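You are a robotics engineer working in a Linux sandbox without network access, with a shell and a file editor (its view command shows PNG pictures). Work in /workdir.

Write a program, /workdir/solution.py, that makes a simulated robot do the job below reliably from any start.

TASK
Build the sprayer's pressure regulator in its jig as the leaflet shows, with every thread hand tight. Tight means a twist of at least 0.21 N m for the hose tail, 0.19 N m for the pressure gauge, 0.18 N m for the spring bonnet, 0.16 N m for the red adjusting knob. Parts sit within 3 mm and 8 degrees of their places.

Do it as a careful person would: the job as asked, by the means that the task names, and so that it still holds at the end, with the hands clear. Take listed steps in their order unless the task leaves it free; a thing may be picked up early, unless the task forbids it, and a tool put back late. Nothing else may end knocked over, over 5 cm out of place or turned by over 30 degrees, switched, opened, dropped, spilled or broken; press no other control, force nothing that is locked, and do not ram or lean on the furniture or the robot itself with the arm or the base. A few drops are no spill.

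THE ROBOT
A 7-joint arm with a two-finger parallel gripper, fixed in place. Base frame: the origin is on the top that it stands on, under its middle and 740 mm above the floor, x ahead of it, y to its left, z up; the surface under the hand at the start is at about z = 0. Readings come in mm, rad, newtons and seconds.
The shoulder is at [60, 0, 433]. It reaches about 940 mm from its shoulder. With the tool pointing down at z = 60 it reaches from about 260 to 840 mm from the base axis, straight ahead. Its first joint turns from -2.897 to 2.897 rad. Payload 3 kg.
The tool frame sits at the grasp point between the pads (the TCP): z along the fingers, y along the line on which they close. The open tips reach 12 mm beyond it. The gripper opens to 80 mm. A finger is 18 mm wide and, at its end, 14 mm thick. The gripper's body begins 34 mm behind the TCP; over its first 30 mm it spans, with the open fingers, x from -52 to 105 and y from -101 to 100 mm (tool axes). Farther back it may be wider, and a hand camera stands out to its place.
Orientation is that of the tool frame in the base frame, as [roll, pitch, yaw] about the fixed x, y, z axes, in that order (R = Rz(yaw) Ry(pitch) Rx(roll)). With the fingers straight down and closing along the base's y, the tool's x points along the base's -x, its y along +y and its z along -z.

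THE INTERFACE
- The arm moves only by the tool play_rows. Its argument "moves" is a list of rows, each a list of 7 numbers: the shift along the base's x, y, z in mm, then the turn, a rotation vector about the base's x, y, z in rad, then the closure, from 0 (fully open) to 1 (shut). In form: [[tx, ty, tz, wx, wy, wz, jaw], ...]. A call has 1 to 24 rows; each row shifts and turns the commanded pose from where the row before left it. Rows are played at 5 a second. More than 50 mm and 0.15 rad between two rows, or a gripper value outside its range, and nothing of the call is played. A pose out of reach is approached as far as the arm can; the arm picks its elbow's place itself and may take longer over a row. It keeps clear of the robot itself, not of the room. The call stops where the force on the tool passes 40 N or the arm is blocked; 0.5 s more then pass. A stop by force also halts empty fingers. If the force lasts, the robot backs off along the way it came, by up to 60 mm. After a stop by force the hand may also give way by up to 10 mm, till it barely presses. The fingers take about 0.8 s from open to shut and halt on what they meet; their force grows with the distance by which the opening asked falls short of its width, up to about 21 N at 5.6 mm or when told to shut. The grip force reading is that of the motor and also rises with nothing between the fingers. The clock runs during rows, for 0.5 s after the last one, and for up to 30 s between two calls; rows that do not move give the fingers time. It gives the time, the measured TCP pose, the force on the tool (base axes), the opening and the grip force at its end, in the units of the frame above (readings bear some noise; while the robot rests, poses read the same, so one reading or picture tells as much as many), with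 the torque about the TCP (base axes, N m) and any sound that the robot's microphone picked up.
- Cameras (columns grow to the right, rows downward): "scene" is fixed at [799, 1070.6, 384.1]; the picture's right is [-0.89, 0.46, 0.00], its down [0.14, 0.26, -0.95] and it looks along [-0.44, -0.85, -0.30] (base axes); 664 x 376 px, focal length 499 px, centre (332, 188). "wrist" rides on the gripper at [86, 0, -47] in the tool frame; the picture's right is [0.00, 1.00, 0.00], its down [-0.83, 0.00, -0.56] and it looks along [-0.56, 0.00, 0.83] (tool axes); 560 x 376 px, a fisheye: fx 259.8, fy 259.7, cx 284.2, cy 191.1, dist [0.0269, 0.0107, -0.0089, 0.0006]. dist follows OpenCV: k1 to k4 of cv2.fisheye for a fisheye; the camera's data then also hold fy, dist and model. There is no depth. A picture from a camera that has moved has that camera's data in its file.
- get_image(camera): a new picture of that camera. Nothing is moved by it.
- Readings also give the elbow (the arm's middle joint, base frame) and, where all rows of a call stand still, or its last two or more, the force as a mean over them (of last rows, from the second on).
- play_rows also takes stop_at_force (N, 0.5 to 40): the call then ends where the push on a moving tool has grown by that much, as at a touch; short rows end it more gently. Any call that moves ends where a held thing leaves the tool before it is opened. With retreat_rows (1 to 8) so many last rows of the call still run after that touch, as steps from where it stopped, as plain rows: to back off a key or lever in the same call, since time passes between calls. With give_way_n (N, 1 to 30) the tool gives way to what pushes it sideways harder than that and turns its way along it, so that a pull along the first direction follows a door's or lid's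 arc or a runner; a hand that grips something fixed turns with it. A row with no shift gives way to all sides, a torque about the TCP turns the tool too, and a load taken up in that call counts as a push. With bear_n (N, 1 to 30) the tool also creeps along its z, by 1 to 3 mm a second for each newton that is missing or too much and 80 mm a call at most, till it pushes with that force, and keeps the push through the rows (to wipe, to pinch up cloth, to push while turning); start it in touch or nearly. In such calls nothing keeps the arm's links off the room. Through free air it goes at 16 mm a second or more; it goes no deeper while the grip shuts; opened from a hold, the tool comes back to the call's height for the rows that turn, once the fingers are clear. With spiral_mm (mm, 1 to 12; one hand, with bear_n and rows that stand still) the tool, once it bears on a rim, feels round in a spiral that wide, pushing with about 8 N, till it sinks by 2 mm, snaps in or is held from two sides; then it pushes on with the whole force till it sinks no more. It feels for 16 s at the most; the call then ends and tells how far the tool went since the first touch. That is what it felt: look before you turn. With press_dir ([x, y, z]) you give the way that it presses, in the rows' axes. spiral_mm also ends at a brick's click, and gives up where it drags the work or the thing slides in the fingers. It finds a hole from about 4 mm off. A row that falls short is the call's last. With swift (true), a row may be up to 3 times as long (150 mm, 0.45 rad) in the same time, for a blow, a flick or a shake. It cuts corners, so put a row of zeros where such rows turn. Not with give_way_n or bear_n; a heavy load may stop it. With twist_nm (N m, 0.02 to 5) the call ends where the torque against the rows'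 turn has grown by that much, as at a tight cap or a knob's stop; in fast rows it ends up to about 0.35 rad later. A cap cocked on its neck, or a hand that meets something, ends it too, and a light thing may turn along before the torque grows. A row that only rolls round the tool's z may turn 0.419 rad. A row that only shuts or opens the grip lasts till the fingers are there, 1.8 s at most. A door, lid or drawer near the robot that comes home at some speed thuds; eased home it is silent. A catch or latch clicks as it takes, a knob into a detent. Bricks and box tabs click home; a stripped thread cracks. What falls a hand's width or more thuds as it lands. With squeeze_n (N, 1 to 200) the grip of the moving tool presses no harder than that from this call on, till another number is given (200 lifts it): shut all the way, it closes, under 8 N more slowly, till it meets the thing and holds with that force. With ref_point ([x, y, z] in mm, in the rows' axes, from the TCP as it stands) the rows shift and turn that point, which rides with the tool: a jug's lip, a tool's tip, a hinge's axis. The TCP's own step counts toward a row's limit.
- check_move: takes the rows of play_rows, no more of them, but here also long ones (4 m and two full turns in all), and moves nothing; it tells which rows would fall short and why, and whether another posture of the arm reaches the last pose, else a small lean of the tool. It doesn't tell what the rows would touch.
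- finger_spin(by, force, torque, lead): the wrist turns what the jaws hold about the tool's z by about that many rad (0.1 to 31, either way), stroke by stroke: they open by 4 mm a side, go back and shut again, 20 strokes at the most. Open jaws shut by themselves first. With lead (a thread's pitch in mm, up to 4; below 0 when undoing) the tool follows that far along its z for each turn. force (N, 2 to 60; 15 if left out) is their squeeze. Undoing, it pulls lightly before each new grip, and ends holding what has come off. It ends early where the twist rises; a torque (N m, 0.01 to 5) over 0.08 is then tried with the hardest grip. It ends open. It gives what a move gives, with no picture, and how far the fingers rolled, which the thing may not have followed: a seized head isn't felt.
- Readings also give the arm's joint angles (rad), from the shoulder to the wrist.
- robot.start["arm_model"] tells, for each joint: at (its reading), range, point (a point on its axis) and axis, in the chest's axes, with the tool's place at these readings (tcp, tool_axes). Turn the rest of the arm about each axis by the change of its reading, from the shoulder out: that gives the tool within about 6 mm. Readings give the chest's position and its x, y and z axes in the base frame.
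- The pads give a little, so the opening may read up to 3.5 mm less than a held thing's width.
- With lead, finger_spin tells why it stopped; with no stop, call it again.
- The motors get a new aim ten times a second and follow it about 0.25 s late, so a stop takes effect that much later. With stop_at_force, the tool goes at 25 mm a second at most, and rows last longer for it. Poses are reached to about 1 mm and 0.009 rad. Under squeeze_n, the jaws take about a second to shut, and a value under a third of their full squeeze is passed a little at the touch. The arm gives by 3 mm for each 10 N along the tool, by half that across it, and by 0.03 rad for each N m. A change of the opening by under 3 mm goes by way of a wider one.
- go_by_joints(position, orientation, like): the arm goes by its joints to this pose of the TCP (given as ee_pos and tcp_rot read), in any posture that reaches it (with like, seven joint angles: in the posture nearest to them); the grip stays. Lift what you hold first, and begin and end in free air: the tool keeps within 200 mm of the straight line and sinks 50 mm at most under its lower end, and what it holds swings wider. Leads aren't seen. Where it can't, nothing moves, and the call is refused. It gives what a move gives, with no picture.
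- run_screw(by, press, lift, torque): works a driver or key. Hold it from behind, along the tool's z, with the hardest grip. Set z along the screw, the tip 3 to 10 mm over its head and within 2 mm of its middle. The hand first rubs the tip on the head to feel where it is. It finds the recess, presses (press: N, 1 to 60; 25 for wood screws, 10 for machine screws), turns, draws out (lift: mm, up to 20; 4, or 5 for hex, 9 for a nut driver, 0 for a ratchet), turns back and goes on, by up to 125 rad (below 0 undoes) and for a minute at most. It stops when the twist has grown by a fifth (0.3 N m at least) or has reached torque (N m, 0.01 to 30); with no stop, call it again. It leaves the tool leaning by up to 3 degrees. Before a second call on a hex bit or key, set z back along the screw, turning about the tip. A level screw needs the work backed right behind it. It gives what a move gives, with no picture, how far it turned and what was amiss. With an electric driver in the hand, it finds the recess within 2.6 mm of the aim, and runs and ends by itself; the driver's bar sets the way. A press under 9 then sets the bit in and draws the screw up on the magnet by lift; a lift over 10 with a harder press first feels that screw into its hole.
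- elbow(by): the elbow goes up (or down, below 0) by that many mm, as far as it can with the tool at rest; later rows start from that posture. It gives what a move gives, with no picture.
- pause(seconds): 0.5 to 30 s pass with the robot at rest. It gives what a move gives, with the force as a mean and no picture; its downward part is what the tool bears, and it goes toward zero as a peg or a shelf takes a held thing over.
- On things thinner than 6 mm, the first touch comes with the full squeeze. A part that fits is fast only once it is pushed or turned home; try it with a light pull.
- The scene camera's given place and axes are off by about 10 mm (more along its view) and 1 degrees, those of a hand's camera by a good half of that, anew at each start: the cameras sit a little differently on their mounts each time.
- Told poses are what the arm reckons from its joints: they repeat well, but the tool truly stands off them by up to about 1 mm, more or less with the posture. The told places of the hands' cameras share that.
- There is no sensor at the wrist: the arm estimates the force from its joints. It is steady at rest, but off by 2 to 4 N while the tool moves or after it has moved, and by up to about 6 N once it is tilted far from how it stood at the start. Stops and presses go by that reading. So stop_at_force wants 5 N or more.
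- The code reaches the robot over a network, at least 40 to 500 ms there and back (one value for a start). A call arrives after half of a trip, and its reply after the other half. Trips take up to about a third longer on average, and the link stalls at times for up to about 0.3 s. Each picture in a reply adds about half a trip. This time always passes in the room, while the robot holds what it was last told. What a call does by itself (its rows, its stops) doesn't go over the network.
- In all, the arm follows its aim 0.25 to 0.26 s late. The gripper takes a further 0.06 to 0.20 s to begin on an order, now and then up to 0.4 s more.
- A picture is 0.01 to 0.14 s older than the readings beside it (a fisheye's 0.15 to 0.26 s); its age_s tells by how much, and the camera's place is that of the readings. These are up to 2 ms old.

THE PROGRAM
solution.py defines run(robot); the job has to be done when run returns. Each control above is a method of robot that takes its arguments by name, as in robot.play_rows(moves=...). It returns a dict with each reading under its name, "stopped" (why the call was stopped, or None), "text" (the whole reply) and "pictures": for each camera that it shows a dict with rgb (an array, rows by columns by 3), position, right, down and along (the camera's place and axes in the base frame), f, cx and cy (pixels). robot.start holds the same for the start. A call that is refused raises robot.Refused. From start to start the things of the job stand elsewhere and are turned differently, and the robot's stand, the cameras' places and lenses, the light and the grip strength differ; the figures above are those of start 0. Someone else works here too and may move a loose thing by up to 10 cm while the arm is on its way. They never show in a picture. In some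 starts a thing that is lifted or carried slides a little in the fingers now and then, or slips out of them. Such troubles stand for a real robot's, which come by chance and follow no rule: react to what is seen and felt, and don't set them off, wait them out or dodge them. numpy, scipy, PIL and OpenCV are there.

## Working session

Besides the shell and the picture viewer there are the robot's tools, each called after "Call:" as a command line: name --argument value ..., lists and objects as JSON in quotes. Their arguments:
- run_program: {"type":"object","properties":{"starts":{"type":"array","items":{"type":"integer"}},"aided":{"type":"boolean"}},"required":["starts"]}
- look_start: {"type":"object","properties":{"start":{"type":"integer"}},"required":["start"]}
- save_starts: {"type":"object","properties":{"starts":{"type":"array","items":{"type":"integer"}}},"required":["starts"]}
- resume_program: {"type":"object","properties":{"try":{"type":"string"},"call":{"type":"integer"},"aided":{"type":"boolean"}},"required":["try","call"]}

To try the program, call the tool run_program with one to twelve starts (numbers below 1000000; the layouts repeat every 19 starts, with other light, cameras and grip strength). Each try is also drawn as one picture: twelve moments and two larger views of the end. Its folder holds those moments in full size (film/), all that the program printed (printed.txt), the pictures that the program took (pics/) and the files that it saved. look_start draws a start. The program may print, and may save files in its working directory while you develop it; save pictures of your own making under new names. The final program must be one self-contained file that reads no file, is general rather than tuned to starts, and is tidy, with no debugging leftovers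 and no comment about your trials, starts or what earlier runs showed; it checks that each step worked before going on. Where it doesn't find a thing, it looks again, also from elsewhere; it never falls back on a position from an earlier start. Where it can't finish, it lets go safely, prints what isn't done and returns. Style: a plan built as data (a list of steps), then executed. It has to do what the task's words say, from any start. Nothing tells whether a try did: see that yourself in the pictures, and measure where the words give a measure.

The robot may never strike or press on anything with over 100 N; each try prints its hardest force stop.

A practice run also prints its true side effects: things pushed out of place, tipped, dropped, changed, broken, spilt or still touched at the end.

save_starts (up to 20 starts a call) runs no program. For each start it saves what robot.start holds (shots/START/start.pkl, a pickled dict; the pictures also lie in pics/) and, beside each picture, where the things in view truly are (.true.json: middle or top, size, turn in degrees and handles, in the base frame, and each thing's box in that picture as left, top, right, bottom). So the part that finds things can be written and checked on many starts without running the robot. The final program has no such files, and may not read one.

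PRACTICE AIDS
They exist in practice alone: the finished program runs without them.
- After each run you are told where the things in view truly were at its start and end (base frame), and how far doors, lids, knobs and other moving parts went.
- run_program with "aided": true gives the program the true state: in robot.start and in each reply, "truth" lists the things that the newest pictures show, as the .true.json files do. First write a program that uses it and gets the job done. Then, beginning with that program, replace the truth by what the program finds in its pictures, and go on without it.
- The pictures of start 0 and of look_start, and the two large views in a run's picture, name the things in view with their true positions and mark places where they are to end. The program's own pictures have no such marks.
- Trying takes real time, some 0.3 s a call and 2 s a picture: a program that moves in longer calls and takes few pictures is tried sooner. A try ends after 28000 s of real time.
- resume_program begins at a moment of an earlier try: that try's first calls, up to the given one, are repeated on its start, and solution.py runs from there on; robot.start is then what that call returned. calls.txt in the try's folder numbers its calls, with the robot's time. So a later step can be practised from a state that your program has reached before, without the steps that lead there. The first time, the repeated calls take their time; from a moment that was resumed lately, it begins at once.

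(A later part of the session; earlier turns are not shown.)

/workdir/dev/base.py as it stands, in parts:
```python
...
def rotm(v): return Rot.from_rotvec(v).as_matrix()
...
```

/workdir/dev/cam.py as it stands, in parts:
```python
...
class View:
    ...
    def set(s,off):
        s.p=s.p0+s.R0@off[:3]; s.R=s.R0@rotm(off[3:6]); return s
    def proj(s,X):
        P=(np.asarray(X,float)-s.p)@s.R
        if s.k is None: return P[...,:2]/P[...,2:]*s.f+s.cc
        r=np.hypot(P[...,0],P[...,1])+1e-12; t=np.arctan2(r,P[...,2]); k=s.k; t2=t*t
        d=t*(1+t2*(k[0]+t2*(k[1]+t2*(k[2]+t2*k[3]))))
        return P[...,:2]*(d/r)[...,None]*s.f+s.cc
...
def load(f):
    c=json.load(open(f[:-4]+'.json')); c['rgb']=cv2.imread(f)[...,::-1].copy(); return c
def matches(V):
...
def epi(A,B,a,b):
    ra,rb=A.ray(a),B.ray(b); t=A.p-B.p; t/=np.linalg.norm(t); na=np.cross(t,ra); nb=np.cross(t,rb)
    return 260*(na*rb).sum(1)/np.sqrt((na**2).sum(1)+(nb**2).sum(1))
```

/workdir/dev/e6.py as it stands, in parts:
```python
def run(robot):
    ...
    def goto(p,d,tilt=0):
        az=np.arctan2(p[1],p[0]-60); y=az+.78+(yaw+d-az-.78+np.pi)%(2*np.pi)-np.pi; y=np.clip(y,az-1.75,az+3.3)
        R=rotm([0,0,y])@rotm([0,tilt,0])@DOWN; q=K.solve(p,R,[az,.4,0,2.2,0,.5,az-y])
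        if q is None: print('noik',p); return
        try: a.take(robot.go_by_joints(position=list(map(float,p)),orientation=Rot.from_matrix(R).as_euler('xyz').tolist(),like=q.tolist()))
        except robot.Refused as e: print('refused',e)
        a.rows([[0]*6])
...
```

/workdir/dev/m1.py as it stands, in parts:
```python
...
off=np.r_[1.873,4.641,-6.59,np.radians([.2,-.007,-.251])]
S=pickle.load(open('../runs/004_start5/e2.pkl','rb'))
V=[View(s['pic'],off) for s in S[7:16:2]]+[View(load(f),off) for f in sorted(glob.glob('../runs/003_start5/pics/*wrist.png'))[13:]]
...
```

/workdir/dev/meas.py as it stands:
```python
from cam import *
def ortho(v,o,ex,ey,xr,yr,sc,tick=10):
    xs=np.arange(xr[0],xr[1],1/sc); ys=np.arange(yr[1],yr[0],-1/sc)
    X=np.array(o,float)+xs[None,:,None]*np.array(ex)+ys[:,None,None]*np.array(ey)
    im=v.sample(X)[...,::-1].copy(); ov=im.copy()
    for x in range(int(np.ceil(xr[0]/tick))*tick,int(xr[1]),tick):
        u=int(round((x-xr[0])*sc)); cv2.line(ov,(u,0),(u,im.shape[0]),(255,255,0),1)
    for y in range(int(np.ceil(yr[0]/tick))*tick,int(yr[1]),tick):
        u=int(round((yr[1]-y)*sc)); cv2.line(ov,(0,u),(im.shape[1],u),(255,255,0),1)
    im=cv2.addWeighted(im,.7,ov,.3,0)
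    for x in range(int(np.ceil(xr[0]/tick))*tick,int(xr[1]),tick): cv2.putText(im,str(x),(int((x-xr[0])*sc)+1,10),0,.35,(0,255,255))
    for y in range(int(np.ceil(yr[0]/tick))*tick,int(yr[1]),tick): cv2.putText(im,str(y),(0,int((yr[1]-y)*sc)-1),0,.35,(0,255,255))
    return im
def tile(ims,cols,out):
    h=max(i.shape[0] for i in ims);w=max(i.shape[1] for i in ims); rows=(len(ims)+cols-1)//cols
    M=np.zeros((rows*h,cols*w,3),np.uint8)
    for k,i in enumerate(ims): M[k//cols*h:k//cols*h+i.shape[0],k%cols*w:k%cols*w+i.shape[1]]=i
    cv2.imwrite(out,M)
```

```bash
cd /workdir/dev
cat > data.py <<'E'
from meas import *
LAY=pickle.load(open('layouts.pkl','rb'))
FILES=sorted(glob.glob('../runs/007_*/e.pkl')+glob.glob('../runs/009_*/e.pkl'))
def sets():
    for f in FILES:
        S=pickle.load(open(f,'rb')); yield int(f.split('start')[1].split('/')[0]),S,LAY[S[0]['layout']]
E
cat > c1.py <<'E'
from data import *
import time
from scipy.ndimage import map_coordinates, gaussian_filter
from scipy.optimize import minimize
OFF={};ims=[]
for st,S,T in sets():
    t0=time.time()
    S=[s for s in S if s['tag'] in('start','survey')]; V=[View(s['pic']) for s in S]; M=matches(V)
    def res(x):
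        for v in V: v.set(x)
        return np.concatenate([epi(V[i],V[j],a,b) for i,j,a,b in M])
    r=least_squares(res,np.zeros(6),loss='soft_l1',f_scale=.3,x_scale='jac'); r=least_squares(res,r.x,loss='cauchy',f_scale=.4,x_scale='jac'); res(r.x)
    OFF[st]=r.x
    B=rotm([0,0,np.radians(T['regulator board']['yaw'])]); c=np.r_[T['regulator board']['centre'][:2],0]+B@[0,-10,64]
    G=[gaussian_filter(np.log(v.rgb[...,0]+15.),.5) for v in V[-3:]]
    a=np.linspace(0,2*np.pi,60,endpoint=False); U=np.c_[np.cos(a),np.sin(a),0*a]
    def sc(x,idx):
        t=0
        for i in idx:
          for d,rr in (([0,0,0],10),([-62,0,-6],6.15),([62,0,-13],6.55)):
            f=lambda r:map_coordinates(G[i],V[i-3].proj(c+B@(x+d)+r*U).T[::-1],order=1)
            t+=np.sqrt(abs(f(rr+.4)-f(rr-.4))).mean()
        return -t
    o=minimize(sc,np.zeros(3),args=([0,1,2],),method='Nelder-Mead',options=dict(initial_simplex=np.r_[np.zeros((1,3)),np.eye(3)*.5])).x
    e=[minimize(lambda x:sc(o+[*x,0],[i]),np.zeros(2),method='Nelder-Mead',options=dict(initial_simplex=np.r_[np.zeros((1,2)),np.eye(2)*.5])).x for i in range(3)]
    s=S[-2];v=V[-2]; X=lambda p:s['p']+s['R']@p
    ims.append(np.hstack([ortho(v,X([9,0,0]),s['R'][:,1],s['R'][:,2],xr,(-15,17),5) for xr in((-60,-30),(30,60))]))
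    print(st,sum(len(m[2]) for m in M),r.x[:3].round(1),np.degrees(r.x[3:]).round(2),'%.2f'%np.median(abs(r.fun)),o.round(2),'%.2f'%np.abs(e).max(),'%.1fs'%(time.time()-t0))
pickle.dump(OFF,open('off.pkl','wb')); tile(ims,6,'../m0.png')
E
python3 c1.py
```

```text
19 952 [-1.7  1.5 13.2] [ 0.08 -0.37  0.04] 0.30 [1.63 0.33 1.93] 0.30 1.2s
20 481 [6.9 1.8 3.7] [ 0.65  0.7  -0.34] 0.22 [-0.95 -0.12  1.41] 0.25 0.8s
29 1029 [ 0.   2.6 -3.9] [-0.23 -0.23 -0.23] 0.20 [-0.7   0.    1.24] 0.12 1.0s
32 833 [-1.3 -2.   0.4] [-0.33  0.18  0.22] 0.23 [0.89 0.52 1.54] 0.32 0.9s
35 773 [ -1.5   5.5 -14.7] [-0.1  -0.19 -0.5 ] 0.22 [ 0.43 -1.31  1.79] 0.55 1.0s
36 911 [-1.   3.7 -8.2] [-0.1  -0.51  0.06] 0.24 [0.7  0.19 1.08] 0.19 1.0s
40 707 [ 0.2 -3.4  8.6] [ 0.31 -0.54 -0.15] 0.25 [ 0.17 -1.02  3.02] 0.19 0.9s
41 625 [ 0.1 -0.9 -0. ] [-0.74  0.47 -0.7 ] 0.30 [-0.62 -2.46  2.71] 0.20 1.0s
42 1340 [ 8.1  3.8 -8.2] [ 0.06 -0.19  0.15] 0.20 [0.39 0.31 2.15] 0.10 1.1s
44 684 [ 0.2 -3.7  4.8] [-0.13  0.19  0.29] 0.30 [0.78 0.78 0.72] 0.29 1.1s
45 1152 [5.3 2.  2.1] [ 0.    0.19 -0.66] 0.22 [0.17 0.22 1.52] 0.34 1.2s
46 830 [  1.4   0.7 -10.5] [ 0.07 -0.08  0.53] 0.23 [-0.02  0.98  1.49] 0.42 1.1s
47 666 [-3.3 -3.6  6.9] [-0.06 -0.31 -0.36] 0.26 [-0.18  0.11  1.86] 0.26 1.0s
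49 631 [ 4.8  5.7 -0.3] [-0.34 -0.16 -0.04] 0.23 [ 0.73 -1.21  1.81] 0.23 1.0s
50 812 [ 0.7 -6.6  4.8] [-0.55  0.22  0.42] 0.24 [-1.41  0.25  2.25] 0.10 1.1s
52 828 [ 2.9  2.9 -2.3] [-0.09  0.47 -0.31] 0.28 [ 0.8  -0.56  0.3 ] 0.11 1.0s
53 856 [-7.2  3.7  8.8] [-0.23 -0.39  0.34] 0.26 [ 1.39 -0.77  1.67] 0.29 1.1s
56 1337 [-2.8  3.3 -5.4] [ 0.14 -0.27  0.4 ] 0.24 [0.83 1.19 2.95] 0.15 1.3s
```

View /workdir/m0.png

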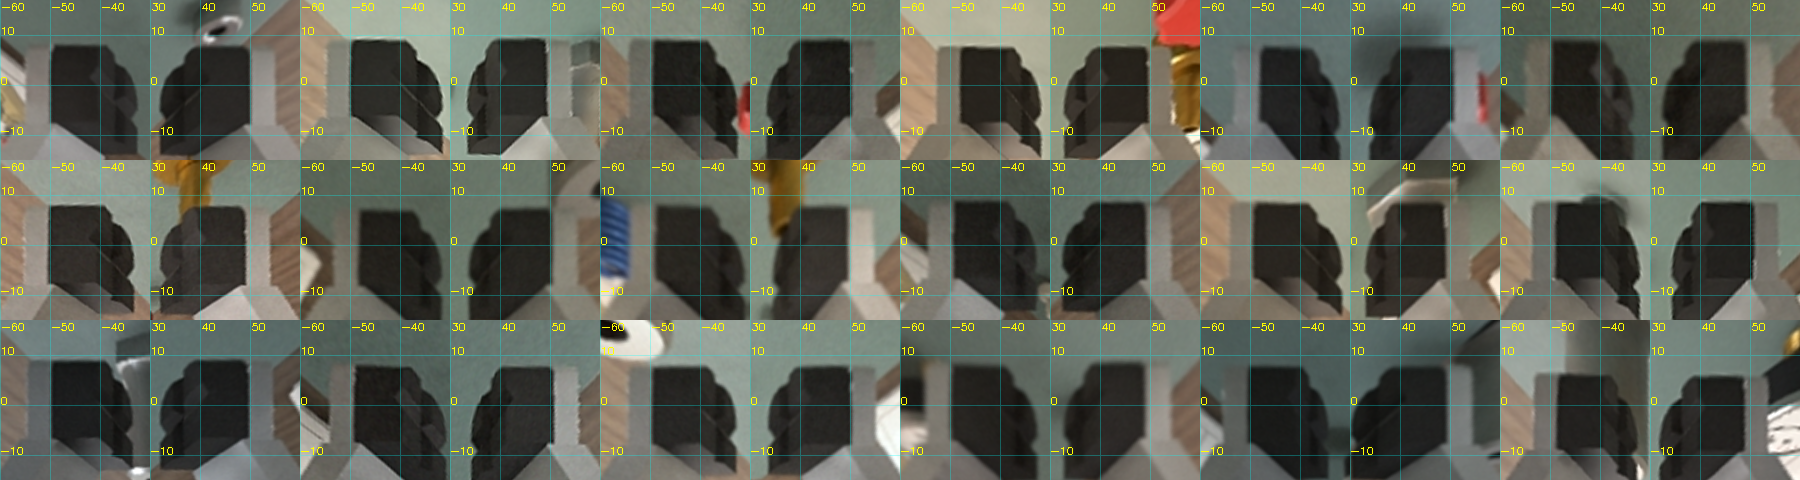

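```bash
cd /workdir/dev; cat > c2.py <<'E'
from data import *
for st,S,T in sets():
    V=[View(s['pic']) for s in S]
    t=np.array([s['R'].T@(v.p0-s['p']) for s,v in zip(S,V)]); Rr=Rot.from_matrix([s['R'].T@v.R0 for s,v in zip(S,V)]); w=(Rr*Rr.mean().inv()).as_rotvec()*1000
    print(st,t[0].round(1),t.mean(0).round(2),t.std(0).round(2),w.std(0).round(1),Rr.mean().as_euler('xyz',degrees=True).round(2))
    if st in(32,):
        for s,a,b in zip(S,t,w): print('   ',s['p'],a.round(1),b.round(1),s.get('q',[0])[-1])
E
python3 c2.py
```

```text
19 [ 86.4  -0.7 -49.1] [ 86.4   -0.03 -48.86] [0.45 0.63 0.19] [1.  1.1 0.6] [-34.27   0.01  89.97]
20 [ 85.9  -0.8 -48.5] [ 86.17  -0.32 -48.36] [0.39 0.47 0.13] [0.9 0.9 0.5] [-34.24  -0.02  89.98]
29 [ 86.5   0.6 -48.2] [ 86.26   0.21 -48.49] [0.4  0.55 0.19] [0.7 0.6 0.8] [-34.2   -0.01  90.09]
32 [ 85.1   0.4 -48.6] [ 85.42   0.2  -48.64] [0.45 0.53 0.15] [0.7 0.5 0.5] [-34.23  -0.01  90.01]
    [558.2  20.3 353.9] [ 85.1   0.4 -48.6] [-0.7 -0.4  0.3] 0
    [279.4 239.6 200.3] [ 85.4  -0.8 -48.9] [ 0.5  0.4 -0.3] -0.813
    [450.9 240.1 199.6] [ 85.9  -0.7 -48.4] [ 1.   0.6 -0.2] -0.592
    [649.7 239.5 200.4] [ 85.4  -0.4 -48.5] [ 1.2 -1.2  0.1] -1.047
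    [630.9 261.  200.4] [ 85.1   0.2 -48.7] [-0.8  0.2  0. ] 0.405
    [649.3 279.9 200.4] [ 86.2   1.  -48.6] [-0.7  0.1 -0.5] 1.716
    [449.9 278.9 199.8] [ 86.5   0.9 -48.5] [ 1.2 -0.9  0.3] 1.216
    [280.4 279.8 200. ] [ 86.1   0.3 -48.5] [ 0.1  0.6 -0.2] -3.313
    [320.5 260.4 200. ] [ 85.4   0.3 -49. ] [ 0.4  0.6 -1.3] 0.452
    [449.9 270.2 110. ] [ 85.9   0.6 -48.6] [ 0.7 -0.  -0.4] 1.691
    [449.3 270.6 110.1] [ 85.    0.5 -48.6] [0.2 0.9 0.6] 0.73
    [450.7 269.2 110. ] [ 85.7  -0.7 -48.5] [-0.8 -0.4 -0.2] -0.522
    [272.4 340.  100.4] [ 85.2  -0.2 -48.5] [ 0.5 -0.2 -1. ] 0.764
    [351.9 385.2 100.2] [ 85.   -0.  -48.5] [ 1.2 -0.6 -0.1] 0.661
    [393.5 385.4 100.1] [ 84.8  -0.4 -48.8] [-0.5  0.1  0.8] 0.595
    [419.7 109.9  99.8] [ 85.1   0.6 -48.6] [-0.6  0.5  1. ] 0.841
    [426.3 160.8  99.9] [ 85.5   0.9 -48.7] [-1.  -0.1 -0.2] 0.925
    [456.9 384.7 100. ] [ 85.3   0.5 -48.6] [-0.2 -0.3  0.4] 1.244
    [493.2 377.5 100. ] [ 85.    0.2 -48.8] [-0.4 -0.1  0.3] 0.819
    [551.  384.5  99.8] [ 85.    0.4 -48.8] [-0.2  0.2  0.5] 0.754
    [735.  199.6 100.3] [ 85.1   0.6 -48.6] [-1.   0.1 -0. ] 0.347
35 [ 86.1   0.7 -48.2] [ 85.65   0.36 -48.42] [0.46 0.35 0.22] [0.7 1.  0.6] [-34.21   0.02  89.99]
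36 [ 85.7  -0.5 -48.6] [ 86.12  -0.42 -48.79] [0.62 0.47 0.19] [0.7 0.8 0.5] [-34.19   0.02  90.04]
40 [ 85.5  -0.8 -48.6] [ 86.17  -0.52 -48.63] [0.53 0.43 0.2 ] [1.  0.9 0.6] [-34.18   0.05  90.  ]
41 [ 86.4   0.4 -48.6] [ 86.04   0.57 -48.69] [0.51 0.22 0.17] [0.6 0.7 0.6] [-34.26   0.02  90.01]
42 [ 86.   -0.7 -48.4] [ 86.35   0.07 -48.39] [0.31 0.48 0.17] [1.4 0.9 0.6] [-34.29   0.02  90.03]
44 [ 85.1  -0.3 -48.6] [ 85.77  -0.39 -48.36] [0.53 0.26 0.16] [1.7 1.4 0.7] [-34.15   0.06  89.95]
45 [ 85.9  -0.7 -48.7] [ 86.16  -0.51 -48.54] [0.38 0.37 0.2 ] [1.3 1.1 0.6] [-34.27   0.05  90.01]
46 [ 86.    0.8 -48.3] [ 85.94   0.45 -48.45] [0.56 0.24 0.18] [1.  0.8 0.6] [-34.16   0.01  90.07]
47 [ 86.4  -0.  -48.7] [ 86.17  -0.39 -48.47] [0.33 0.37 0.19] [0.6 0.7 0.5] [-34.2   -0.01  90.04]
49 [ 86.2  -0.8 -49. ] [ 86.49   0.28 -48.93] [0.39 0.65 0.17] [0.7 1.1 0.5] [-34.22   0.04  89.98]
50 [ 87.   -0.1 -49.1] [ 86.65   0.04 -48.87] [0.35 0.62 0.23] [0.6 0.6 0.7] [-34.21   0.04  89.95]
52 [ 85.9  -0.5 -48.1] [ 86.12  -0.42 -48.31] [0.42 0.35 0.15] [1.7 1.4 0.6] [-34.13  -0.07  90.  ]
53 [ 85.3  -0.6 -48.8] [ 86.12  -0.59 -48.71] [0.57 0.38 0.15] [0.6 0.8 0.6] [-34.17   0.04  89.97]
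56 [ 85.    0.2 -48.8] [ 85.36   0.11 -48.78] [0.47 0.67 0.17] [0.6 0.7 0.6] [-34.26  -0.01  89.96]
```

```bash
cd /workdir/dev; cat > c3.py <<'E'
from data import *
from scipy.ndimage import map_coordinates, gaussian_filter
def allsets():
    S=pickle.load(open('../runs/004_start5/e2.pkl','rb'))[5:]
    yield 5,S,LAY[5]
    for st,S,T in sets(): yield st,[s for s in S if s['tag'] in('survey',)],T
O=[]
for st,S,T in allsets():
    V=[View(s['pic']) for s in S]; M=matches(V); out=[]
    for mode in (0,1):
        d=np.array([s['p']+s['R']@[86,0,-48.6]-s['pic']['position'] for s in S])
        for s,v,e in zip(S,V,d): v.p0=s['pic']['position']+(e if mode else d.mean(0))
        def res(x):
            for v in V: v.set(x)
            return np.concatenate([epi(V[i],V[j],a,b) for i,j,a,b in M])
        r=least_squares(res,np.zeros(6),loss='soft_l1',f_scale=.3,x_scale='jac'); r=least_squares(res,r.x,loss='cauchy',f_scale=.4,x_scale='jac'); res(r.x); out.append(np.median(abs(r.fun)))
    g=gaussian_filter(np.median([v.rgb.mean(2) for v in V],0),.6); s=S[-2]; v=V[-2]
    def edge(P,d):
        t=np.arange(-4,4,.05); pr=map_coordinates(g,np.moveaxis(v.proj(s['p']+(P[None]+t[:,None,None]*d)@s['R'].T),-1,0)[::-1],order=3).mean(1); return t[np.argmax(np.gradient(pr))]
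    e=[9+edge(np.array([[9,k*y,9] for y in np.arange(42,48.)]),np.array([0,0,1.])) for k in(-1,1)]+[50+edge(np.array([[9,k*50,z] for z in np.arange(-4,5.)]),np.array([0,k,0.])) for k in(-1,1)]
    B=rotm([0,0,np.radians(T['regulator board']['yaw'])]); c=np.r_[T['regulator board']['centre'][:2],0]
    X=[]
    for i,j,a,b in M:
        ra,rb=V[i].ray(a),V[j].ray(b); n=np.cross(ra,rb); t=(np.cross(V[j].p-V[i].p,rb)*n).sum(1)/(n*n).sum(1); ok=(abs(epi(V[i],V[j],a,b))<1)&((n*n).sum(1)>.03); X.append(((V[i].p+ra*t[:,None])[ok]-c)@B)
    X=np.concatenate(X); X=X[(abs(X[:,1]-182-.53*X[:,2])<30)&(X[:,2]>8)&(X[:,2]<270)]
    f=least_squares(lambda k:k[0]+k[1]*X[:,0]+k[2]*X[:,2]-X[:,1],[182,0,.53],loss='soft_l1').x if len(X)>3 else 0
    print(st,np.round(out,3),np.round(e,2),s['w'],len(X),f)
    if st in(5,29,42,45): O.append(np.median([ortho(v,c+[0,0,24],B[:,0],B[:,1],(-330,330),(-160,160),1.45,50) for v in V[:11]],0).astype(np.uint8))
tile(O,2,'../m0.png')
E
python3 c3.py
```

```text
5 [0.241 0.242] [ 9.4   9.2  48.7  49.35] 79.8 1126 [177.321  -0.035   0.568]
19 [0.251 0.284] [ 8.3  8.2 49.8 49.6] 80.1 53 [166.573  -0.017   0.543]
20 [0.226 0.249] [ 9.05  9.2  49.1  49.8 ] 80.0 14 [177.148  -0.036   0.584]
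29 [0.198 0.208] [10.15 10.1  49.25 49.45] 80.0 127 [182.251  -0.014   0.572]
32 [0.245 0.255] [ 9.65  9.75 48.75 49.65] 80.1 79 [180.611  -0.01    0.593]
35 [0.212 0.217] [ 8.05  8.   48.85 50.25] 80.0 59 [179.897   0.022   0.565]
36 [0.237 0.222] [ 9.05  9.15 48.9  49.65] 79.9 52 [184.476   0.015   0.573]
40 [0.251 0.257] [ 9.8   9.7  49.45 49.9 ] 80.0 48 [172.171   0.012   0.58 ]
41 [0.286 0.312] [ 8.45  8.8  48.55 49.65] 80.0 168 [177.859   0.018   0.584]
42 [0.201 0.197] [ 9.5   8.95 48.9  49.05] 80.1 90 [179.824   0.005   0.594]
44 [0.278 0.298] [10.85 10.7  49.3  50.1 ] 80.0 95 [183.934  -0.014   0.574]
45 [0.234 0.267] [ 8.75  8.95 48.55 49.4 ] 80.2 213 [184.537   0.002   0.571]
46 [0.205 0.2  ] [ 9.65  9.85 49.35 49.9 ] 80.1 100 [184.207   0.016   0.577]
47 [0.253 0.263] [ 9.35  9.35 49.25 49.6 ] 80.1 182 [178.376   0.056   0.569]
49 [0.222 0.227] [10.    9.75 49.3  49.65] 79.9 53 [180.766   0.011   0.562]
50 [0.236 0.219] [ 9.35  9.45 49.3  49.4 ] 79.9 187 [179.119  -0.006   0.573]
52 [0.281 0.277] [ 9.55 10.15 49.3  49.2 ] 79.9 142 [180.419  -0.023   0.572]
53 [0.239 0.264] [ 9.45  9.4  49.25 50.3 ] 80.0 192 [171.512  -0.027   0.58 ]
56 [0.253 0.239] [ 8.45  8.2  49.65 49.05] 80.0 237 [183.33    0.017   0.568]
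```

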